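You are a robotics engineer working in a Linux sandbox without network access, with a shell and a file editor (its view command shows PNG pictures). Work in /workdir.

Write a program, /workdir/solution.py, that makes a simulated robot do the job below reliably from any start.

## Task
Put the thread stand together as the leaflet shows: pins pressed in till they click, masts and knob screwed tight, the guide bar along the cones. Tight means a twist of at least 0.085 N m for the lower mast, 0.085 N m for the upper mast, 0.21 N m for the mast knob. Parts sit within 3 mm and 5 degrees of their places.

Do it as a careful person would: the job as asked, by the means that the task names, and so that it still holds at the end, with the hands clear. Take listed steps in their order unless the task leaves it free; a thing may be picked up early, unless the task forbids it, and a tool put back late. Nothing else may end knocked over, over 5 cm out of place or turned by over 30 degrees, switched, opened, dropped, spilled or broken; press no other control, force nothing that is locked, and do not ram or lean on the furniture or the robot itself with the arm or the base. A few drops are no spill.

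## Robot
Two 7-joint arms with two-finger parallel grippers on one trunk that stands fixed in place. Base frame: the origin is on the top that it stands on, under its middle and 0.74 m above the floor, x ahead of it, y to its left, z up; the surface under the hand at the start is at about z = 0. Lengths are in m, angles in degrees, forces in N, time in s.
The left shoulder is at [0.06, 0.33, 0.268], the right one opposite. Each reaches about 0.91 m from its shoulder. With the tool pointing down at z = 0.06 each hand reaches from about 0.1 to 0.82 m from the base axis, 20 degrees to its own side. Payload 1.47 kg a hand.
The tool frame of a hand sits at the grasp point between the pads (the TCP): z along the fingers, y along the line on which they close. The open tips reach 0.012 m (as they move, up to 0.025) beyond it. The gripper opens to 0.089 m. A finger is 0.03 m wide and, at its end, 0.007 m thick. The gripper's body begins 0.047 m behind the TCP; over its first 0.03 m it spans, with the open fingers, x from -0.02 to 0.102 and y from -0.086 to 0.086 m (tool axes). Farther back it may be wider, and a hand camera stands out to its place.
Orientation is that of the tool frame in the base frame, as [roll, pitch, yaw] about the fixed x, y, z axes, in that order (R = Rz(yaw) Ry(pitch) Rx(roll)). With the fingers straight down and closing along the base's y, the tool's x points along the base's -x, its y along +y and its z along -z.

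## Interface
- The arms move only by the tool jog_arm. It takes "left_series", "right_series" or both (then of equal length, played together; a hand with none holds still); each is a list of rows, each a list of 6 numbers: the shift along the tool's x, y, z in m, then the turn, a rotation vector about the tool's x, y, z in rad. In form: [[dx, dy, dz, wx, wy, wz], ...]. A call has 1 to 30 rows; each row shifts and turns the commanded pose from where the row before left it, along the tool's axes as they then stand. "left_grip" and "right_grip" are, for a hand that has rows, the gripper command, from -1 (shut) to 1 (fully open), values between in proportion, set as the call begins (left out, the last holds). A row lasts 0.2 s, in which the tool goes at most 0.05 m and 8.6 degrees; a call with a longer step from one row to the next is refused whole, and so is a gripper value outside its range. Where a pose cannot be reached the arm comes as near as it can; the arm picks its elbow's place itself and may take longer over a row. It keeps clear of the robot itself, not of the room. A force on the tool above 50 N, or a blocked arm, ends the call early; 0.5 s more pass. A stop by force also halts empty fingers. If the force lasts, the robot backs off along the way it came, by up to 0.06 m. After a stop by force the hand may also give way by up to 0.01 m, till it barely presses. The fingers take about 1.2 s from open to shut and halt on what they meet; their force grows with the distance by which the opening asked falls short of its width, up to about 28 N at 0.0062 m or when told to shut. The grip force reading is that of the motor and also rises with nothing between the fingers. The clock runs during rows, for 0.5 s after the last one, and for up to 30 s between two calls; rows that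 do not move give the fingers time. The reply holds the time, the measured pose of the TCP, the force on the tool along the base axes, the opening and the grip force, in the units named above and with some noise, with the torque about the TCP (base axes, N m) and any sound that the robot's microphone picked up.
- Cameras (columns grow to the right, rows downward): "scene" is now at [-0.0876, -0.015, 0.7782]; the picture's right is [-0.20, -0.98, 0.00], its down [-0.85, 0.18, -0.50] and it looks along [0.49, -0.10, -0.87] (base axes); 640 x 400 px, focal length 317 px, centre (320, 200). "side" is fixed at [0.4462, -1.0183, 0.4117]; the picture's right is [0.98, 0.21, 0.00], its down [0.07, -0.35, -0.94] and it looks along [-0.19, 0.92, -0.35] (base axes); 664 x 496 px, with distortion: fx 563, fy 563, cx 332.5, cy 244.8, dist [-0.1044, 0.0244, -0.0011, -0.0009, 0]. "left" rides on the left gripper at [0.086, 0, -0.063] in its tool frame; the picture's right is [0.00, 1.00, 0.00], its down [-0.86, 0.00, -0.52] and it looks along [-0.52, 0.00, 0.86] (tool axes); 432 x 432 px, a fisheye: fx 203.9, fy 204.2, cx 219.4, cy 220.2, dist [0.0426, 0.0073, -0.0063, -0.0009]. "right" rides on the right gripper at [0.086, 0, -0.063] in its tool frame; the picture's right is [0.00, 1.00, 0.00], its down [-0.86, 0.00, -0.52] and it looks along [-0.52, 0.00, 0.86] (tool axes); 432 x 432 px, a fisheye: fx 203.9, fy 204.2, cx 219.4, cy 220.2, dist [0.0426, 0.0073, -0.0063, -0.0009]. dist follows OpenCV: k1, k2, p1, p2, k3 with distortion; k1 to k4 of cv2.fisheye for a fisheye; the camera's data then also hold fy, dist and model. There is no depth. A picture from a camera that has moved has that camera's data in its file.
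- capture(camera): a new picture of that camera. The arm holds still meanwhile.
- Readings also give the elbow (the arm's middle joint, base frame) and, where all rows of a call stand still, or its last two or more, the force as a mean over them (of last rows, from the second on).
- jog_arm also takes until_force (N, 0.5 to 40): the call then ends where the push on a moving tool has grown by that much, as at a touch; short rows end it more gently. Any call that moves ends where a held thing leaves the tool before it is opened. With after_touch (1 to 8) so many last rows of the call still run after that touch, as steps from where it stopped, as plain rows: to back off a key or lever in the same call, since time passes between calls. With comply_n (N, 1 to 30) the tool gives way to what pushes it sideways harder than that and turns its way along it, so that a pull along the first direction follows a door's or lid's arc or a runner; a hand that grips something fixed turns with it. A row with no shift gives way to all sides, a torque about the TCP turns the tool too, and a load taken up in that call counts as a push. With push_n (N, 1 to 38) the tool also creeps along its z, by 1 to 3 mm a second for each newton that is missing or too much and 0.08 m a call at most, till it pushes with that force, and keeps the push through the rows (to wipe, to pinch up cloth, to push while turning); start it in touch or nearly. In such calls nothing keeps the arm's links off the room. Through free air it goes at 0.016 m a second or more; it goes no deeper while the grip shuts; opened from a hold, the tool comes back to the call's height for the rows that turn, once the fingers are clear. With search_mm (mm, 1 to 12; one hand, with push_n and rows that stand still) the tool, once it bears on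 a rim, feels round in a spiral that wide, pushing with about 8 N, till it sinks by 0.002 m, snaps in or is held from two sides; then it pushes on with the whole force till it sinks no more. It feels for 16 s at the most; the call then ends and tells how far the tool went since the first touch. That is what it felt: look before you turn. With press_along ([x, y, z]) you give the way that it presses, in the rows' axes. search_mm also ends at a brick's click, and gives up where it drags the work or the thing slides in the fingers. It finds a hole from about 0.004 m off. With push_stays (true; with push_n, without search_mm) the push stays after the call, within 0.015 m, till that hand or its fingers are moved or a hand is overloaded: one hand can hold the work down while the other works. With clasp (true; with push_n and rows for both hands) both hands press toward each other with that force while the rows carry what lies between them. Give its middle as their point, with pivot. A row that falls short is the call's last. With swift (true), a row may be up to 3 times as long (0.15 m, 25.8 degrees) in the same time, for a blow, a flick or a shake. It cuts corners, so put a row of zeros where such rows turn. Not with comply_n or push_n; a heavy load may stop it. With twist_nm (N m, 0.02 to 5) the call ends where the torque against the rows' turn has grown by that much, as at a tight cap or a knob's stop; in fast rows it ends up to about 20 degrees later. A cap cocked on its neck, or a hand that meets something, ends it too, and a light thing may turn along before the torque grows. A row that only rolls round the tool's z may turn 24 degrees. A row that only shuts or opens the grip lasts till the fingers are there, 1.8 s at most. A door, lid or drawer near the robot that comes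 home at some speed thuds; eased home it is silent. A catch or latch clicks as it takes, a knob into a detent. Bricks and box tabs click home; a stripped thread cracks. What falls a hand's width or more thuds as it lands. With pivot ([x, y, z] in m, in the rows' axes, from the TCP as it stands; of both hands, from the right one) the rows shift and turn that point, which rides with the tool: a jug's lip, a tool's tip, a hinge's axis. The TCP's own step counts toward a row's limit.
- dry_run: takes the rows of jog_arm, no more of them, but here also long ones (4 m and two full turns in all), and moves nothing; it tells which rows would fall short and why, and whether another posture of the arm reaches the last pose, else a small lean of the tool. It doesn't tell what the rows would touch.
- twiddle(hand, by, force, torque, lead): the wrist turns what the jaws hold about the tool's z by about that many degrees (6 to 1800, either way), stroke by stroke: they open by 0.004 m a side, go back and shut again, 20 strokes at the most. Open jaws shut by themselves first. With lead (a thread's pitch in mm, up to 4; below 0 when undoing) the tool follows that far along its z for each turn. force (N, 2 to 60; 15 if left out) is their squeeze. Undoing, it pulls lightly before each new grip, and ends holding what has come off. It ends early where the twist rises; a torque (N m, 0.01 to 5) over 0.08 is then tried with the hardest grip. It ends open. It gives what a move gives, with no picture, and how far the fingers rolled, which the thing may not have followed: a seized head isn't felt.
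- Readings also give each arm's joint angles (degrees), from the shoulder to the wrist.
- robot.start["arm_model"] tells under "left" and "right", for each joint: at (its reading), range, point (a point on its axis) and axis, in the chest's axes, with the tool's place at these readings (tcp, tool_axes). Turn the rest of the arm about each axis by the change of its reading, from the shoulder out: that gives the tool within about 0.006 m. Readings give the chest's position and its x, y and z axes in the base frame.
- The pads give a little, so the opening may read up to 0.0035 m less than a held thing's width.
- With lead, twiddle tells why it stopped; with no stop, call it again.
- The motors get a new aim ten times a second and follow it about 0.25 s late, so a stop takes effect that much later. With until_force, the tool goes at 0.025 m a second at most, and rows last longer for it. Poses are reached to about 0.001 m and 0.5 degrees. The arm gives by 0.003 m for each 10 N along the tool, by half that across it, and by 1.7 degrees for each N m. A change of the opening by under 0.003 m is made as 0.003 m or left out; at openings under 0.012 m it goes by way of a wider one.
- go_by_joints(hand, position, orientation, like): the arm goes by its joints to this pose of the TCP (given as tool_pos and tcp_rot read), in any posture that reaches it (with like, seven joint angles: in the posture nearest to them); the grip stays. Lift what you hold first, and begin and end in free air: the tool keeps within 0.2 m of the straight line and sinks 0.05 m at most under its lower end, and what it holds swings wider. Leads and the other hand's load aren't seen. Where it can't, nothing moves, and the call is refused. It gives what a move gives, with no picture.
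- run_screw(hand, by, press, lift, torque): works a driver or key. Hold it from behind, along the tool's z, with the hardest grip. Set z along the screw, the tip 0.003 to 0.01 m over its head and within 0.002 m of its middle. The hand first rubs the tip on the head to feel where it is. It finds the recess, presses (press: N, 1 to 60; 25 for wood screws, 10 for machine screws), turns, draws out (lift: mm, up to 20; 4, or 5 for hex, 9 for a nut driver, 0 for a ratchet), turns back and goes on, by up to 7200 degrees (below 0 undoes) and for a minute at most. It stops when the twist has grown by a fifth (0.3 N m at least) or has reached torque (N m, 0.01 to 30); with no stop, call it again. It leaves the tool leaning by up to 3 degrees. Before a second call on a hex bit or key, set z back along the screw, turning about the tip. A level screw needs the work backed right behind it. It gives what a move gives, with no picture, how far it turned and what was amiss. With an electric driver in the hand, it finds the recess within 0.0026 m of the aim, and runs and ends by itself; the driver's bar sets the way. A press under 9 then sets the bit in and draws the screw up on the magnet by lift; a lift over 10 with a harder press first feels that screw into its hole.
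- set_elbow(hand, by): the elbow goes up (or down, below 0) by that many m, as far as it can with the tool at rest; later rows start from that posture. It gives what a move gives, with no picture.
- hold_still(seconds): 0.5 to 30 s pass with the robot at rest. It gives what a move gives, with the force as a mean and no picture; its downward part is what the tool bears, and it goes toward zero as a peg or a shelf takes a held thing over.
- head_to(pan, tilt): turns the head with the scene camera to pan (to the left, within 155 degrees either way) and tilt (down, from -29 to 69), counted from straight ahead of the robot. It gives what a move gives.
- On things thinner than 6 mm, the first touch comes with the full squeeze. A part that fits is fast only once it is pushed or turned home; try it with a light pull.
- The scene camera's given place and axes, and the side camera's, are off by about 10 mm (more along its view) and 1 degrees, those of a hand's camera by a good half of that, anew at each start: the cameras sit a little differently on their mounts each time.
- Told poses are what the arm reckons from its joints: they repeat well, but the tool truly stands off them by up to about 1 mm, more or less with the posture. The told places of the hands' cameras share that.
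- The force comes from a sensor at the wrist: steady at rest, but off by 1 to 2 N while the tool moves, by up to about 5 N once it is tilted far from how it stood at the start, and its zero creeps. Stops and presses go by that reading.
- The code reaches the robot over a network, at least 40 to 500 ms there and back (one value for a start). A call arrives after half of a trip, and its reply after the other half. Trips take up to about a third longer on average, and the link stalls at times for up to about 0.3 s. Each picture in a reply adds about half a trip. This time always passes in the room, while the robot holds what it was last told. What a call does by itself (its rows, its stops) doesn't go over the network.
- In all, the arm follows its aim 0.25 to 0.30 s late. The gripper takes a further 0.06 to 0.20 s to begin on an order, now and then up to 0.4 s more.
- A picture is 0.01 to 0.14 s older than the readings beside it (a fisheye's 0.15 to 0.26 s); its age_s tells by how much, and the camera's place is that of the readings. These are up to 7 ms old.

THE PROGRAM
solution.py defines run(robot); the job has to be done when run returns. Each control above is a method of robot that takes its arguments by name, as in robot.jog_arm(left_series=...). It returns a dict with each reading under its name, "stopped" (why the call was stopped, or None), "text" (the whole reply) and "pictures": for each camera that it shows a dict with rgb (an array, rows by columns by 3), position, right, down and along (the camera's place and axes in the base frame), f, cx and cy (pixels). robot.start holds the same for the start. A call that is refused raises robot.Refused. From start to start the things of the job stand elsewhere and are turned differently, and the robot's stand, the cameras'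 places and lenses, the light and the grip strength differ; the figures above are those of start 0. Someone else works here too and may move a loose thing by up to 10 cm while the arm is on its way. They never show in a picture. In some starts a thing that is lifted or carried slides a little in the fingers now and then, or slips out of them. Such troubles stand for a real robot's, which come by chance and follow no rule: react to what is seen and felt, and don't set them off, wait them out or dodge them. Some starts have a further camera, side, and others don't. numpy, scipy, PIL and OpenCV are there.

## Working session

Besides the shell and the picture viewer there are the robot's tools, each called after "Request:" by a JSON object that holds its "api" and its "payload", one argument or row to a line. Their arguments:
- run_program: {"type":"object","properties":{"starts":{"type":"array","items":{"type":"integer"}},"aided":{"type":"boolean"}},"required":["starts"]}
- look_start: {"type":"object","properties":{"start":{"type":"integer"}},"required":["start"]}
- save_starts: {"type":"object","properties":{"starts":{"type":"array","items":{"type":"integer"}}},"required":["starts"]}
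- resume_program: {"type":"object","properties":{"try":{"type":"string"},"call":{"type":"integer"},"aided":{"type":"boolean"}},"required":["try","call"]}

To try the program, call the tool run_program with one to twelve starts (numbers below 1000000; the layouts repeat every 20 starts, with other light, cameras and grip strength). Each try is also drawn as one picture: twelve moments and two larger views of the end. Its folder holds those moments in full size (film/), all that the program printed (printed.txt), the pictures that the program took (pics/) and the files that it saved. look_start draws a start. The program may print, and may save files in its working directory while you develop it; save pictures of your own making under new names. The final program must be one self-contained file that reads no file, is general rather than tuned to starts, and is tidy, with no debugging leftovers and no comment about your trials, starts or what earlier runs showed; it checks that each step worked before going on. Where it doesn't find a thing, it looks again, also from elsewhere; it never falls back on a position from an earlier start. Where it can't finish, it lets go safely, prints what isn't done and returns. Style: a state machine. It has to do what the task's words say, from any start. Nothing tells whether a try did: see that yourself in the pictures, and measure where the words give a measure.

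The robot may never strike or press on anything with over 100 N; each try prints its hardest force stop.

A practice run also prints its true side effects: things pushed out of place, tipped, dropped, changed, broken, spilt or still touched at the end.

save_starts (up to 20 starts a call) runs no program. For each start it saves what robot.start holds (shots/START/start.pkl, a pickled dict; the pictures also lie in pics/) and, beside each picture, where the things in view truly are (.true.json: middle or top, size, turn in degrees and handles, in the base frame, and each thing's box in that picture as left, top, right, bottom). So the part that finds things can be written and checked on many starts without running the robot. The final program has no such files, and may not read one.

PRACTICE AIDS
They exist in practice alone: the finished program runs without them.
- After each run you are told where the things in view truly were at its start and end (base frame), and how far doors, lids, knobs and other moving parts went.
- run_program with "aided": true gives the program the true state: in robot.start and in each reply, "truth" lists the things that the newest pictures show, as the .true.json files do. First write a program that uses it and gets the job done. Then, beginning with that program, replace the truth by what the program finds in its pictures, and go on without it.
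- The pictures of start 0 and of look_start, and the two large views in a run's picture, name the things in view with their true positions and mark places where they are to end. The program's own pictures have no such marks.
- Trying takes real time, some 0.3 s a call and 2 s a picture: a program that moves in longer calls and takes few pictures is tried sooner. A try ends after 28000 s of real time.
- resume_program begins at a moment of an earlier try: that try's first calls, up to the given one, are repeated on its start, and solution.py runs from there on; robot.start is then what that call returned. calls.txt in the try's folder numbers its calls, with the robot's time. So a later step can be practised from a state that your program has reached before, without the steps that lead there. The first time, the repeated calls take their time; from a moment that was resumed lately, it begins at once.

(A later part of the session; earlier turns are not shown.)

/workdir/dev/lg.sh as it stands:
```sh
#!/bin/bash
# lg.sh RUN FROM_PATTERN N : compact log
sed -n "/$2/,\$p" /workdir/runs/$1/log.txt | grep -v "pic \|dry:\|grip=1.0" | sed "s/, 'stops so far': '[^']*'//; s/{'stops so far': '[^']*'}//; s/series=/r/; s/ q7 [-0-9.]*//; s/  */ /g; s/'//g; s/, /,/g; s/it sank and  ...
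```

Request:
{"api": "run_program", "payload": {
  "starts": [6,12,13,14,18,29,20,30],
  "aided": true
}}

```text
start 6: the program ran to its end; ended at 1484 s after 558 calls; force stops 0; side effects: none; picture: runs/027_start6/film.png
truly, at the start (base frame, m): thread stand base middle [0.26, -0.154, 0.017], turned -92.0 degrees; cone holder middle [0.109, 0.195, 0.018], turned 55.0 degrees; quilting thread cone middle [0.387, -0.427, 0.058], turned -6.0 degrees; cone holder middle [0.417, 0.087, 0.023], turned 9.0 degrees; quilting thread cone middle [0.434, -0.637, 0.022], turned 36.0 degrees; cone holder middle [0.219, 0.042, 0.026], turned -92.0 degrees; quilting thread cone middle [0.4, -0.348, 0.058], turned 115.0 degrees; stand pincushion middle [0.308, 0.034, 0.027], turned -133.0 degrees; guide bar middle [0.199, -0.443, 0.022], turned -92.0 degrees; cone pin middle [0.365, 0.178, 0.053], turned -92.0 degrees; cone pin middle [0.363, 0.113, 0.053], turned -92.0 degrees; cone pin middle [0.361, 0.048, 0.053], turned -92.0 degrees; lower mast middle [0.272, -0.36, 0.067], turned -92.0 degrees; upper mast middle [0.267, -0.529, 0.06], turned -92.0 degrees; mast knob middle [0.241, -0.609, 0.011], turned 11.0 degrees; thread stand leaflet middle [0.572, -0.144, 0.133], turned -90.0 degrees
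truly, at the end (base frame, m): thread stand base middle [0.26, -0.154, 0.017], turned -92.0 degrees; cone holder middle [0.223, -0.238, 0.041], turned 135.0 degrees; quilting thread cone middle [0.23, -0.069, 0.076], turned 68.0 degrees; cone holder middle [0.229, -0.068, 0.041], turned -23.0 degrees; quilting thread cone middle [0.226, -0.153, 0.076], turned 164.0 degrees; cone holder middle [0.226, -0.153, 0.041], turned -107.0 degrees; quilting thread cone middle [0.224, -0.239, 0.076], turned 144.0 degrees; stand pincushion middle [0.298, -0.238, 0.039], turned -148.0 degrees; guide bar middle [0.305, -0.155, 0.209], turned 89.0 degrees; cone pin middle [0.223, -0.238, 0.051], turned -130.0 degrees; cone pin middle [0.225, -0.153, 0.051], turned -92.0 degrees; cone pin middle [0.228, -0.068, 0.051], turned -108.0 degrees; lower mast middle [0.305, -0.155, 0.079], turned -46.0 degrees; upper mast middle [0.305, -0.155, 0.172], turned -17.0 degrees; mast knob middle [0.305, -0.155, 0.224], turned 89.0 degrees; cone board middle [0.287, -0.445, 0.011], turned -92.0 degrees
Not done: pincushion (parts keep leaving their places)
sim 1484 real 3720 cpu 129 rss 404 right holder/fit: the part does not go on; right holder/fit: the part does not go on; right holder/fit: the part does not go on; right holder/fit: the part does not go on

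start 12: the program ran to its end; ended at 1917 s after 757 calls; force stops 0; side effects: none; picture: runs/027_start12/film.png
truly, at the start (base frame, m): thread stand base middle [0.285, -0.159, 0.017], turned -93.0 degrees; cone holder middle [0.11, 0.233, 0.018], turned -75.0 degrees; quilting thread cone middle [0.463, -0.46, 0.05], turned 109.0 degrees; cone holder middle [0.334, 0.186, 0.026], turned 170.0 degrees; quilting thread cone middle [0.371, -0.654, 0.022], turned 7.0 degrees; cone holder middle [0.307, 0.014, 0.026], turned 172.0 degrees; quilting thread cone middle [0.416, -0.369, 0.058], turned 177.0 degrees; stand pincushion middle [0.444, 0.014, 0.023], turned -48.0 degrees; guide bar middle [0.217, -0.445, 0.022], turned -93.0 degrees; cone pin middle [0.397, 0.171, 0.053], turned -93.0 degrees; cone pin middle [0.394, 0.106, 0.053], turned -93.0 degrees; cone pin middle [0.391, 0.041, 0.053], turned -93.0 degrees; lower mast middle [0.291, -0.364, 0.067], turned -93.0 degrees; upper mast middle [0.282, -0.534, 0.06], turned -93.0 degrees; mast knob middle [0.277, -0.609, 0.011], turned 118.0 degrees; thread stand leaflet middle [0.595, -0.165, 0.133], turned -93.0 degrees
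truly, at the end (base frame, m): thread stand base middle [0.285, -0.159, 0.017], turned -93.0 degrees; cone holder middle [0.246, -0.242, 0.041], turned 18.0 degrees; quilting thread cone middle [0.255, -0.072, 0.076], turned -176.0 degrees; cone holder middle [0.251, -0.157, 0.041], turned 152.0 degrees; quilting thread cone middle [0.251, -0.156, 0.076], turned -151.0 degrees; cone holder middle [0.255, -0.072, 0.041], turned 169.0 degrees; quilting thread cone middle [0.247, -0.241, 0.076], turned -151.0 degrees; stand pincushion middle [0.321, -0.242, 0.039], turned -94.0 degrees; guide bar middle [0.331, -0.161, 0.209], turned 92.0 degrees; cone pin middle [0.245, -0.242, 0.051], turned -135.0 degrees; cone pin middle [0.25, -0.157, 0.051], turned -97.0 degrees; cone pin middle [0.255, -0.072, 0.051], turned -109.0 degrees; lower mast middle [0.33, -0.161, 0.079], turned -53.0 degrees; upper mast middle [0.33, -0.161, 0.172], turned -4.0 degrees; mast knob middle [0.33, -0.161, 0.224], turned -175.0 degrees; cone board middle [0.305, -0.45, 0.011], turned -93.0 degrees
The thread stand is together.
sim 1917 real 4829 cpu 220 rss 478 right pin/fasten: the pin did not click; right pin/fasten: the pin did not click; right pin/carry: DROP; right pin/fasten: the pin did not click; right pin/fasten: the pin did not click; right pin/fasten: the pin did not click; upper mast/carry: DROP

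start 13: the program ran to its end; ended at 1176 s after 459 calls; force stops 0; side effects: none; picture: runs/027_start13/film.png
truly, at the start (base frame, m): thread stand base middle [0.266, -0.101, 0.017], turned -89.0 degrees; cone holder middle [0.168, 0.33, 0.018], turned -56.0 degrees; quilting thread cone middle [0.511, -0.421, 0.022], turned -100.0 degrees; cone holder middle [0.226, 0.169, 0.026], turned -89.0 degrees; quilting thread cone middle [0.491, -0.525, 0.022], turned -125.0 degrees; cone holder middle [0.215, 0.093, 0.026], turned -89.0 degrees; quilting thread cone middle [0.4, -0.275, 0.058], turned 88.0 degrees; stand pincushion middle [0.304, 0.097, 0.027], turned 84.0 degrees; guide bar middle [0.218, -0.392, 0.022], turned -89.0 degrees; cone pin middle [0.355, 0.236, 0.053], turned -89.0 degrees; cone pin middle [0.356, 0.171, 0.053], turned -89.0 degrees; cone pin middle [0.357, 0.106, 0.053], turned -89.0 degrees; lower mast middle [0.286, -0.305, 0.067], turned -89.0 degrees; upper mast middle [0.289, -0.475, 0.06], turned -89.0 degrees; mast knob middle [0.224, -0.555, 0.011], turned 165.0 degrees; thread stand leaflet middle [0.575, -0.1, 0.133], turned -95.0 degrees
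truly, at the end (base frame, m): thread stand base middle [0.266, -0.101, 0.017], turned -89.0 degrees; cone holder middle [0.233, -0.186, 0.041], turned -53.0 degrees; quilting thread cone middle [0.227, -0.016, 0.076], turned 119.0 degrees; cone holder middle [0.231, -0.101, 0.041], turned -115.0 degrees; quilting thread cone middle [0.231, -0.101, 0.076], turned 86.0 degrees; cone holder middle [0.229, -0.016, 0.041], turned -102.0 degrees; quilting thread cone middle [0.233, -0.187, 0.076], turned 123.0 degrees; stand pincushion middle [0.307, -0.182, 0.039], turned 69.0 degrees; guide bar middle [0.312, -0.1, 0.209], turned 91.0 degrees; cone pin middle [0.232, -0.186, 0.051], turned -148.0 degrees; cone pin middle [0.231, -0.101, 0.051], turned -134.0 degrees; cone pin middle [0.229, -0.016, 0.051], turned -117.0 degrees; lower mast middle [0.311, -0.1, 0.079], turned -58.0 degrees; upper mast middle [0.311, -0.1, 0.172], turned -18.0 degrees; mast knob middle [0.311, -0.1, 0.224], turned -128.0 degrees; cone board middle [0.305, -0.39, 0.011], turned -89.0 degrees
Not done: pincushion (parts keep leaving their places)
sim 1176 real 3049 cpu 110 rss 392

start 14: the program ran to its end; ended at 1220 s after 407 calls; force stops 0; side effects: none; picture: runs/027_start14/film.png
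truly, at the start (base frame, m): thread stand base middle [0.306, -0.076, 0.017], turned -77.0 degrees; cone holder middle [0.125, 0.248, 0.022], turned -178.0 degrees; quilting thread cone middle [0.565, -0.309, 0.05], turned 107.0 degrees; cone holder middle [0.211, 0.179, 0.026], turned -77.0 degrees; quilting thread cone middle [0.605, -0.484, 0.022], turned 68.0 degrees; cone holder middle [0.217, 0.104, 0.026], turned -77.0 degrees; quilting thread cone middle [0.463, -0.243, 0.058], turned -77.0 degrees; stand pincushion middle [0.285, 0.207, 0.027], turned -78.0 degrees; guide bar middle [0.319, -0.37, 0.022], turned -77.0 degrees; cone pin middle [0.324, 0.272, 0.053], turned -77.0 degrees; cone pin middle [0.338, 0.208, 0.053], turned -77.0 degrees; cone pin middle [0.353, 0.145, 0.053], turned -77.0 degrees; lower mast middle [0.369, -0.272, 0.067], turned -77.0 degrees; upper mast middle [0.407, -0.438, 0.06], turned -77.0 degrees; mast knob middle [0.394, -0.393, 0.019], turned -63.0 degrees; thread stand leaflet middle [0.58, 0.057, 0.133], turned -78.0 degrees
truly, at the end (base frame, m): thread stand base middle [0.306, -0.076, 0.017], turned -77.0 degrees; cone holder middle [0.291, -0.166, 0.041], turned -92.0 degrees; quilting thread cone middle [0.254, -0.001, 0.076], turned 166.0 degrees; cone holder middle [0.272, -0.083, 0.041], turned -82.0 degrees; quilting thread cone middle [0.273, -0.083, 0.076], turned 108.0 degrees; cone holder middle [0.254, -0.001, 0.041], turned -81.0 degrees; quilting thread cone middle [0.29, -0.165, 0.076], turned -56.0 degrees; stand pincushion middle [0.364, -0.146, 0.039], turned -109.0 degrees; guide bar middle [0.351, -0.066, 0.209], turned 104.0 degrees; cone pin middle [0.291, -0.166, 0.051], turned -123.0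 degrees; cone pin middle [0.272, -0.084, 0.051], turned -113.0 degrees; cone pin middle [0.253, -0.001, 0.051], turned -111.0 degrees; lower mast middle [0.35, -0.066, 0.079], turned -62.0 degrees; upper mast middle [0.35, -0.066, 0.172], turned -9.0 degrees; mast knob middle [0.35, -0.066, 0.224], turned -26.0 degrees; cone board middle [0.405, -0.351, 0.011], turned -77.0 degrees
The thread stand is together.
sim 1220 real 3190 cpu 94 rss 379 right holder/pick: part is not where it was

start 18: the program ran to its end; ended at 1352 s after 517 calls; force stops 0; side effects: none; picture: runs/027_start18/film.png
truly, at the start (base frame, m): thread stand base middle [0.275, 0.026, 0.017], turned -84.0 degrees; cone holder middle [0.209, 0.445, 0.018], turned 149.0 degrees; quilting thread cone middle [0.501, -0.225, 0.05], turned 153.0 degrees; cone holder middle [0.212, 0.291, 0.026], turned -84.0 degrees; quilting thread cone middle [0.533, -0.299, 0.022], turned 108.0 degrees; cone holder middle [0.268, 0.369, 0.026], turned 150.0 degrees; quilting thread cone middle [0.432, -0.137, 0.058], turned 154.0 degrees; stand pincushion middle [0.39, 0.371, 0.023], turned -159.0 degrees; guide bar middle [0.251, -0.268, 0.022], turned -84.0 degrees; cone pin middle [0.335, 0.369, 0.053], turned -84.0 degrees; cone pin middle [0.342, 0.304, 0.053], turned -84.0 degrees; cone pin middle [0.348, 0.239, 0.053], turned -84.0 degrees; lower mast middle [0.312, -0.177, 0.067], turned -84.0 degrees; upper mast middle [0.33, -0.346, 0.06], turned -84.0 degrees; mast knob middle [0.341, -0.24, 0.019], turned -56.0 degrees; pin board middle [0.272, 0.297, 0.011], turned -84.0 degrees
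truly, at the end (base frame, m): thread stand base middle [0.275, 0.026, 0.017], turned -84.0 degrees; cone holder middle [0.24, 0.022, 0.041], turned 50.0 degrees; quilting thread cone middle [0.23, 0.105, 0.076], turned -31.0 degrees; cone holder middle [0.231, 0.107, 0.041], turned -121.0 degrees; quilting thread cone middle [0.24, 0.021, 0.076], turned 174.0 degrees; cone holder middle [0.249, -0.063, 0.041], turned 110.0 degrees; quilting thread cone middle [0.25, -0.064, 0.076], turned -179.0 degrees; stand pincushion middle [0.323, -0.051, 0.039], turned 134.0 degrees; guide bar middle [0.32, 0.03, 0.209], turned -81.0 degrees; cone pin middle [0.24, 0.022, 0.051], turned -154.0 degrees; cone pin middle [0.249, -0.062, 0.051], turned -138.0 degrees; cone pin middle [0.231, 0.107, 0.051], turned -123.0 degrees; lower mast middle [0.32, 0.03, 0.079], turned -67.0 degrees; upper mast middle [0.32, 0.03, 0.172], turned -17.0 degrees; mast knob middle [0.32, 0.03, 0.224], turned -37.0 degrees; pin board middle [0.272, 0.297, 0.011], turned -84.0 degrees
Not done: pincushion (parts keep leaving their places)
sim 1352 real 3542 cpu 136 rss 423 red cone/carry: DROP

start 29: the program ran to its end; ended at 1235 s after 446 calls; force stops 0; side effects: none; picture: runs/027_start29/film.png
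truly, at the start (base frame, m): thread stand base middle [0.25, 0.034, 0.017], turned -84.0 degrees; cone holder middle [0.041, 0.431, 0.018], turned -82.0 degrees; quilting thread cone middle [0.396, -0.242, 0.058], turned -84.0 degrees; cone holder middle [0.221, 0.335, 0.026], turned 21.0 degrees; quilting thread cone middle [0.398, -0.445, 0.022], turned 8.0 degrees; cone holder middle [0.181, 0.223, 0.026], turned -84.0 degrees; quilting thread cone middle [0.386, -0.15, 0.058], turned -84.0 degrees; stand pincushion middle [0.255, 0.237, 0.027], turned -64.0 degrees; guide bar middle [0.229, -0.26, 0.022], turned -84.0 degrees; cone pin middle [0.307, 0.377, 0.053], turned -84.0 degrees; cone pin middle [0.314, 0.313, 0.053], turned -84.0 degrees; cone pin middle [0.321, 0.248, 0.053], turned -84.0 degrees; lower mast middle [0.289, -0.168, 0.067], turned -84.0 degrees; upper mast middle [0.308, -0.337, 0.06], turned -84.0 degrees; mast knob middle [0.28, -0.424, 0.011], turned -3.0 degrees; thread stand leaflet middle [0.507, 0.135, 0.133], turned -85.0 degrees
truly, at the end (base frame, m): thread stand base middle [0.25, 0.034, 0.017], turned -84.0 degrees; cone holder middle [0.224, -0.054, 0.041], turned 177.0 degrees; quilting thread cone middle [0.205, 0.114, 0.076], turned -30.0 degrees; cone holder middle [0.215, 0.031, 0.041], turned -53.0 degrees; quilting thread cone middle [0.215, 0.031, 0.076], turned 172.0 degrees; cone holder middle [0.205, 0.115, 0.041], turned -108.0 degrees; quilting thread cone middle [0.224, -0.055, 0.076], turned -58.0 degrees; stand pincushion middle [0.298, -0.043, 0.039], turned -103.0 degrees; guide bar middle [0.295, 0.04, 0.209], turned -81.0 degrees; cone pin middle [0.224, -0.054, 0.051], turned -169.0 degrees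; cone pin middle [0.215, 0.03, 0.051], turned -138.0 degrees; cone pin middle [0.206, 0.115, 0.051], turned -123.0 degrees; lower mast middle [0.294, 0.039, 0.079], turned -63.0 degrees; upper mast middle [0.294, 0.039, 0.172], turned -16.0 degrees; mast knob middle [0.294, 0.039, 0.224], turned 74.0 degrees; pin board middle [0.245, 0.305, 0.011], turned -84.0 degrees
The thread stand is together.
sim 1235 real 3205 cpu 109 rss 387 middle holder/pick: part is not where it was

start 20: the program ran to its end; ended at 1413 s after 521 calls; force stops 0; side effects: none; picture: runs/027_start20/film.png
truly, at the start (base frame, m): thread stand base middle [0.253, -0.08, 0.017], turned -97.0 degrees; cone holder middle [0.216, 0.298, 0.026], turned 168.0 degrees; quilting thread cone middle [0.348, -0.398, 0.058], turned 82.0 degrees; cone holder middle [0.311, 0.224, 0.026], turned -171.0 degrees; quilting thread cone middle [0.428, -0.514, 0.022], turned 87.0 degrees; cone holder middle [0.389, 0.052, 0.023], turned -25.0 degrees; quilting thread cone middle [0.424, -0.206, 0.022], turned -34.0 degrees; stand pincushion middle [0.254, 0.099, 0.027], turned -133.0 degrees; guide bar middle [0.166, -0.361, 0.022], turned -97.0 degrees; cone pin middle [0.387, 0.242, 0.053], turned -97.0 degrees; cone pin middle [0.379, 0.177, 0.053], turned -97.0 degrees; cone pin middle [0.371, 0.113, 0.053], turned -97.0 degrees; lower mast middle [0.245, -0.285, 0.067], turned -97.0 degrees; upper mast middle [0.225, -0.454, 0.06], turned -97.0 degrees; mast knob middle [0.233, -0.339, 0.019], turned 171.0 degrees; thread stand leaflet middle [0.56, -0.139, 0.133], turned -94.0 degrees
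truly, at the end (base frame, m): thread stand base middle [0.253, -0.08, 0.017], turned -97.0 degrees; cone holder middle [0.208, -0.159, 0.041], turned 178.0 degrees; quilting thread cone middle [0.231, 0.007, 0.076], turned 161.0 degrees; cone holder middle [0.219, -0.076, 0.041], turned -164.0 degrees; quilting thread cone middle [0.219, -0.076, 0.076], turned 38.0 degrees; cone holder middle [0.229, 0.008, 0.041], turned -17.0 degrees; quilting thread cone middle [0.208, -0.159, 0.076], turned 13.0 degrees; stand pincushion middle [0.284, -0.166, 0.039], turned -166.0 degrees; guide bar middle [0.297, -0.085, 0.209], turned 85.0 degrees; cone pin middle [0.208, -0.16, 0.051], turned -103.0 degrees; cone pin middle [0.218, -0.076, 0.051], turned -133.0 degrees; cone pin middle [0.229, 0.009, 0.051], turned -121.0 degrees; lower mast middle [0.298, -0.085, 0.079], turned -71.0 degrees; upper mast middle [0.298, -0.085, 0.172], turned -15.0 degrees; mast knob middle [0.298, -0.085, 0.224], turned -150.0 degrees; cone board middle [0.253, -0.372, 0.011], turned -97.0 degrees
Not done: pincushion (parts keep leaving their places)
sim 1413 real 3662 cpu 131 rss 417 middle holder/pick: part is not where it was

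start 30: the program ran to its end; ended at 1537 s after 530 calls; force stops 0; side effects: none; picture: runs/027_start30/film.png
truly, at the start (base frame, m): thread stand base middle [0.272, -0.011, 0.017], turned -88.0 degrees; cone holder middle [0.131, 0.418, 0.018], turned 10.0 degrees; quilting thread cone middle [0.405, -0.192, 0.058], turned 126.0 degrees; cone holder middle [0.303, 0.307, 0.026], turned 104.0 degrees; quilting thread cone middle [0.389, -0.42, 0.058], turned -115.0 degrees; cone holder middle [0.219, 0.183, 0.026], turned -88.0 degrees; quilting thread cone middle [0.478, -0.28, 0.05], turned -94.0 degrees; stand pincushion middle [0.294, 0.209, 0.027], turned 23.0 degrees; guide bar middle [0.228, -0.302, 0.022], turned -88.0 degrees; cone pin middle [0.357, 0.327, 0.053], turned -88.0 degrees; cone pin middle [0.359, 0.262, 0.053], turned -88.0 degrees; cone pin middle [0.361, 0.197, 0.053], turned -88.0 degrees; lower mast middle [0.295, -0.215, 0.067], turned -88.0 degrees; upper mast middle [0.3, -0.385, 0.06], turned -88.0 degrees; mast knob middle [0.275, -0.344, 0.019], turned -174.0 degrees; thread stand leaflet middle [0.523, 0.118, 0.133], turned -88.0 degrees
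truly, at the end (base frame, m): thread stand base middle [0.272, -0.011, 0.017], turned -88.0 degrees; cone holder middle [0.24, -0.097, 0.041], turned -63.0 degrees; quilting thread cone middle [0.235, 0.072, 0.076], turned 173.0 degrees; cone holder middle [0.237, -0.012, 0.041], turned 52.0 degrees; quilting thread cone middle [0.237, -0.013, 0.076], turned -42.0 degrees; cone holder middle [0.235, 0.073, 0.041], turned -101.0 degrees; quilting thread cone middle [0.241, -0.097, 0.076], turned -39.0 degrees; stand pincushion middle [0.314, -0.092, 0.039], turned -4.0 degrees; guide bar middle [0.317, -0.008, 0.209], turned -87.0 degrees; cone pin middle [0.239, -0.097, 0.051], turned -161.0 degrees; cone pin middle [0.237, -0.012, 0.051], turned -130.0 degrees; cone pin middle [0.235, 0.073, 0.051], turned -117.0 degrees; lower mast middle [0.317, -0.009, 0.079], turned -58.0 degrees; upper mast middle [0.317, -0.009, 0.172], turned -25.0 degrees; mast knob middle [0.317, -0.009, 0.224], turned -137.0 degrees; cone board middle [0.315, -0.299, 0.011], turned -88.0 degrees
Not done: pincushion (parts keep leaving their places)
sim 1537 real 3829 cpu 140 rss 403 guide bar/carry: DROP; guide bar/fit: the part does not go on; guide bar/fit: the part does not go on; guide bar/set_down: DROP
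```

```bash
cd /workdir; for n in 12 18 29 20 6 13 14 30; do echo -n "$n: "; grep "guide bar.*skew\|EXPERIM\| twi \|FASTEN guide\|CHECK guide\|REVIEW\| base \[" runs/027_start$n/log.txt | sed -n '1p;/REVIEW/,$p' | sed "s/.* base \[.*\] \([0-9.]*\) boards.*/base \1/; s/.*twi.*-> \[[^,]*,[^,]*, \([0-9.]*\)\].*fingers roll': '\([-0-9]*\).*/z\1 r\2;/; s/.*skew/s/; s/.*EXPERIMENT turn bar/EXP/; s/.*FASTEN.*/TURN/; s/.*CHECK.*/CHK/; s/.*REVIEW.*/REV/" | tr '\n' ' ' | cut -c1-330; echo; done; for n in 6 13 18 20 30 12 14 29; do echo -n "$n: "; sed -n '/REVIEW/,$p' runs/027_start$n/log.txt | grep "pincushion [01]" | awk '{printf "%s ", $4}'; echo; done
```

```text
12: base 86.9 REV s 0.5 s 0.5 s 0.5 CHK s 0.3 EXP 40 z247.7 r750; s -39.7 REV s -39.8 TURN CHK s -0.6 z246.9 r750; s -0.5 z245.3 r672; REV s -4.1 

18: base 96.21 REV s 0.1 s 0.1 s -0.5 CHK s -0.5 z246.8 r750; s -0.1 z245.9 r750; s -0.7 z244.9 r677; REV s -2.7 REV s -2.7 REV s -2.7 REV s -2.7 REV s -2.7 REV s -2.7 

29: base 96.31 REV s -0.1 s -0.1 s 0.0 CHK s 0.1 EXP 8 z247.0 r750; s -8.2 REV REV REV s -8.3 TURN CHK s -0.1 z245.4 r750; s -0.4 z246.4 r654; REV s -2.2 

20: base 83.06 REV s 0.3 s 0.2 s 0.3 CHK s 0.3 EXP -25 z247.0 r750; s 25.5 REV s 25.3 TURN CHK s 0.1 z246.5 r750; s -0.0 z245.9 r660; REV s -2.0 REV s -2.0 REV s -2.0 REV s -2.0 REV s -2.0 

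6: base 88.2 REV s -0.2 s -0.2 s 0.2 CHK s 0.0 EXP 40 z247.3 r750; s -40.1 REV s -40.3 TURN CHK s -0.5 z246.2 r750; s -0.4 z245.5 r669; REV s -0.7 REV s -0.7 REV s -0.8 REV s -0.7 REV s -0.8 

13: base 91.19 REV s 0.8 s 0.8 s -0.1 CHK s 0.1 z248.3 r750; s -0.2 z246.0 r750; s 0.2 z246.9 r659; REV s 0.2 REV s 0.2 REV s 0.2 REV s 0.2 REV s 0.2 REV s 0.1 

14: base 102.59 REV s -0.2 s -0.2 s 0.4 CHK s -0.3 EXP 8 z248.0 r750; s -8.4 REV s -8.5 TURN CHK s 0.2 z245.4 r750; s 0.2 z247.8 r666; REV s -1.7 

30: base 91.94 REV s 0.0 s 0.0 s 54.7 s 54.7 s 0.2  954.0   base [272.0, -11.0] 91.94 s -0.3 s 49.7 s 49.7 s 0.1 CHK s 0.2 EXP 40 z248.1 r750; s -39.9 REV s -39.9 TURN CHK s -0.7 z246.3 r750; s -0.9 z246.6 r664; REV s -1.1 REV s -1.0 REV s -1.1 REV s -1.0 REV s -1.2 

6: 0.88 0.63 0.33 0.79 0.71 0.35 0.88 0.78 0.34 0.88 0.79 0.35 0.87 0.77 0.35 
13: 0.79 0.26 0.88 0.79 0.24 0.90 0.81 0.25 0.90 0.82 0.27 0.91 0.82 0.24 0.90 0.81 0.26 
18: 0.81 0.24 0.85 0.77 0.23 0.85 0.76 0.22 0.81 0.74 0.24 0.86 0.79 0.26 0.85 0.76 0.26 
20: 0.68 0.51 0.29 0.95 0.82 0.25 0.95 0.82 0.27 0.95 0.83 0.28 0.95 0.83 0.31 
30: 0.81 0.65 0.30 0.96 0.82 0.31 0.95 0.83 0.31 0.95 0.83 0.30 0.95 0.83 0.30 
12: 0.76 0.64 0.36 
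14: 0.86 0.72 0.57 
29: 0.80 0.33 0.93 0.78 0.34 0.88 0.80 0.35 0.64 
```

```bash
cd /workdir && dev/lg.sh 027_start12 "PLAN right pin" 38 150 | grep -v "PLAN\|PICK"; echo; sed -n "/PLAN right holder/,/PLAN pincush/p" runs/027_start6/log.txt | grep "plan \|fit:\|force=[38]\|mm=5\|SETB" | sed "s/series=/r/; s/ q7 [-0-9.]*//; s/  */ /g; s/'//g; s/, /,/g; s/{.*}/S/" | cut -c1-130 | head -24
```

```text
 216.1 plan right lean 0 slant 0 roll 3->2 w 8.0 cost 0.00 cpu 0.6
 223.1 jog r r28 grip=-0.42 -> [397.8,172.3,151.2] F [-0.3,-0.4,-0.5] w 0.0255 
 223.1 fit: pin 0.89 at [395.8,169.7,52.5] tilt 0 ERR [-1.2,-1.3,-0.5] truetilt 0 moved [-1.0,-2.0,0.0] 
 223.1 fit: pin 0.89 at [396.0,170.0,52.5] tilt 0 ERR [-1.0,-1.0,-0.5] truetilt 0 moved [-0.5,-1.2,0.0] 
 229.1 jog r force=6.0 r19 -> [396.0,170.7,54.2] F [-0.4,-0.1,-0.4] w 0.0255 
 230.6 jog r r1 grip=-1.0 -> [396.1,170.7,54.2] F [0.2,-0.4,-0.3] w 0.0082 
 232.7 jog r force=10.0 r7 -> [395.9,170.4,68.6] F [-0.1,0.0,-0.7] w 0.0082 foot 24.4
 232.7 CARRY right pin call 112
 237.7 fit: pin 0.15 at [246.1,-242.9,62.1] tilt 0 ERR [-0.9,-0.9,-38.9] truetilt 0 moved [-0.0,0.0,-0.3] 
 237.7 FIT right pin call 114
 241.3 jog r force=2.0 r12 -> [247.0,-241.3,64.2] F [-0.4,-0.3,0.3] w 0.0082 {stopped: row 12 (right): touch} foot 20.0
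 247.9 jog r mm=4 n=15 along=3 r5 -> [244.6,-242.4,57.5] F [-0.4,-0.3,0.6] w 0.0082 {stopped: row 5 (right): sank,the right to: [-0.0028,-0.0016,-0.00
 247.9 FASTEN right pin call 116
 249.4 jog r r4 -> [244.7,-242.2,57.4] F [-3.8,-3.2,9.8] w 0.0082 foot 13.2
 250.9 jog r r4 -> [244.8,-242.2,57.4] F [-3.8,-3.0,9.9] w 0.0082 foot 13.2
 252.4 jog r r4 -> [244.8,-242.2,57.4] F [-3.6,-2.9,9.7] w 0.0082 foot 13.2
 253.9 jog r r4 -> [244.8,-242.2,57.4] F [-3.4,-2.6,9.5] w 0.0082 foot 13.2
 255.4 jog r r4 -> [244.8,-242.2,57.4] F [-3.4,-3.1,9.4] w 0.0082 foot 13.2
 256.9 jog r r4 -> [244.8,-242.2,57.4] F [-3.3,-2.7,9.4] w 0.0082 foot 13.2
 258.4 jog r r4 -> [244.9,-242.2,57.4] F [-3.6,-2.8,9.5] w 0.0082 foot 13.2
 259.9 jog r r4 -> [244.9,-242.2,57.4] F [-3.3,-2.5,9.2] w 0.0082 foot 13.2
 261.4 jog r r4 -> [244.9,-242.2,57.3] F [-3.4,-2.8,9.1] w 0.0082 foot 13.1
 262.9 jog r r4 -> [244.9,-242.2,57.3] F [-3.1,-2.7,9.2] w 0.0082 foot 13.1
 264.4 jog r r4 -> [244.9,-242.1,57.3] F [-3.2,-2.6,9.0] w 0.0082 foot 13.1
 265.9 jog r r4 -> [244.9,-242.1,57.3] F [-2.9,-2.7,9.2] w 0.0082 foot 13.1
 267.4 jog r r4 -> [244.9,-242.1,57.3] F [-3.0,-2.8,8.8] w 0.0082 foot 13.1
 268.9 jog r r4 -> [245.0,-242.1,57.3] F [-3.2,-2.4,8.9] w 0.0082 foot 13.1
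 270.4 jog r r4 -> [245.0,-242.1,57.3] F [-2.8,-2.6,8.7] w 0.0082 foot 13.1
 271.9 jog r r4 -> [245.0,-242.1,57.3] F [-2.8,-2.6,8.6] w 0.0082 foot 13.1
 273.4 jog r r4 -> [245.0,-242.1,57.3] F [-2.6,-2.6,8.7] w 0.0082 foot 13.1
 274.9 jog r r4 -> [244.7,-242.3,57.3] F [2.6,0.5,1.7] w 0.0082 foot 13.1
 274.9 SETBACK the pin did not click
 274.9 RECOVER right pin call 134
 277.0 jog r force=10.0 r7 -> [243.8,-242.8,71.8] F [0.0,-0.2,-0.6] w 0.0082 foot 27.6
 277.0 LOCATE right pin call 135
 291.7 base [284.9,-159.2] 86.9

 342.1 plan left lean 20 slant 20 roll 25->102 w 38.4 cost 0.82 cpu 1.2
 348.5 fit: holder 0.88 at [107.8,196.7,17.8] tilt 0 ERR [-1.2,1.7,-0.2] truetilt 0 moved [-0.8,-0.1,0.0] 
 348.5 fit: holder 0.88 at [107.9,196.6,17.8] tilt 0 ERR [-1.1,1.6,-0.2] truetilt 0 moved [-0.3,-0.0,0.0] 
 361.3 fit: holder 0.63 at [218.4,-240.3,139.4] tilt 1 ERR [-5.6,-2.3,-11.6] truetilt 1 moved [0.1,-0.1,-0.6] 
 364.6 jog l force=3.0 r11 -> [228.7,-234.5,136.1] F [0.0,0.1,0.2] w 0.0371 foot 85.5
 365.9 SETBACK the part does not go on
 388.0 fit: holder 0.63 at [222.8,-237.7,150.8] tilt 0 ERR [-5.2,-1.7,-12.2] truetilt 1 moved [0.2,-0.0,-0.2] 
 391.9 jog l force=3.0 r14 -> [228.4,-233.9,135.3] F [0.0,0.0,0.0] w 0.0371 foot 84.5
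 393.2 SETBACK the part does not go on
 399.8 fit: holder 0.34 at [104.9,201.1,52.6] tilt 0 ERR [-4.1,4.1,-4.4] truetilt 3 moved [-0.3,0.3,3.5] 
 403.5 jog l force=3.0 r12 -> [109.6,194.7,38.9] F [0.0,0.2,0.7] w 0.0367 S foot -11.8
 419.8 plan left lean 20 slant 20 roll 24->102 w 38.4 cost 0.82 cpu 1.1
 433.2 fit: holder 0.86 at [107.5,197.0,17.8] tilt 0 ERR [-1.5,1.0,-0.2] truetilt 0 moved [-1.2,0.2,0.0] 
 433.2 fit: holder 0.86 at [107.6,197.0,17.8] tilt 0 ERR [-1.4,1.0,-0.2] truetilt 0 moved [-0.6,0.2,0.0] 
 446.1 fit: holder 0.64 at [216.8,-240.5,138.2] tilt 0 ERR [-5.2,-2.5,-11.8] truetilt 0 moved [0.1,-0.3,-0.1] 
 449.4 jog l force=3.0 r11 -> [228.5,-233.9,135.3] F [0.0,0.2,0.1] w 0.0367 foot 85.5
 450.8 SETBACK the part does not go on
 472.9 fit: holder 0.70 at [222.7,-237.4,150.1] tilt 0 ERR [-4.3,-2.4,-12.9] truetilt 2 moved [0.2,-0.1,-0.9] 
 476.7 jog l force=3.0 r14 -> [227.2,-234.1,135.3] F [0.1,0.1,0.0] w 0.0367 foot 84.7
 478.1 SETBACK the part does not go on
 486.1 fit: holder 0.10 at [103.6,200.3,47.3] tilt 0 ERR [-5.4,4.3,-10.7] truetilt 3 moved [-0.8,0.9,-2.7] 
 489.9 jog l force=3.0 r12 -> [109.4,195.4,38.4] F [-0.1,0.2,1.0] w 0.0367 S foot -12.2
 506.3 plan left lean 20 slant 20 roll 24->102 w 38.4 cost 0.82 cpu 1.0
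 519.6 fit: holder 0.89 at [107.6,197.3,17.8] tilt 0 ERR [-1.4,1.3,-0.2] truetilt 0 moved [-1.8,0.4,0.0] 
```

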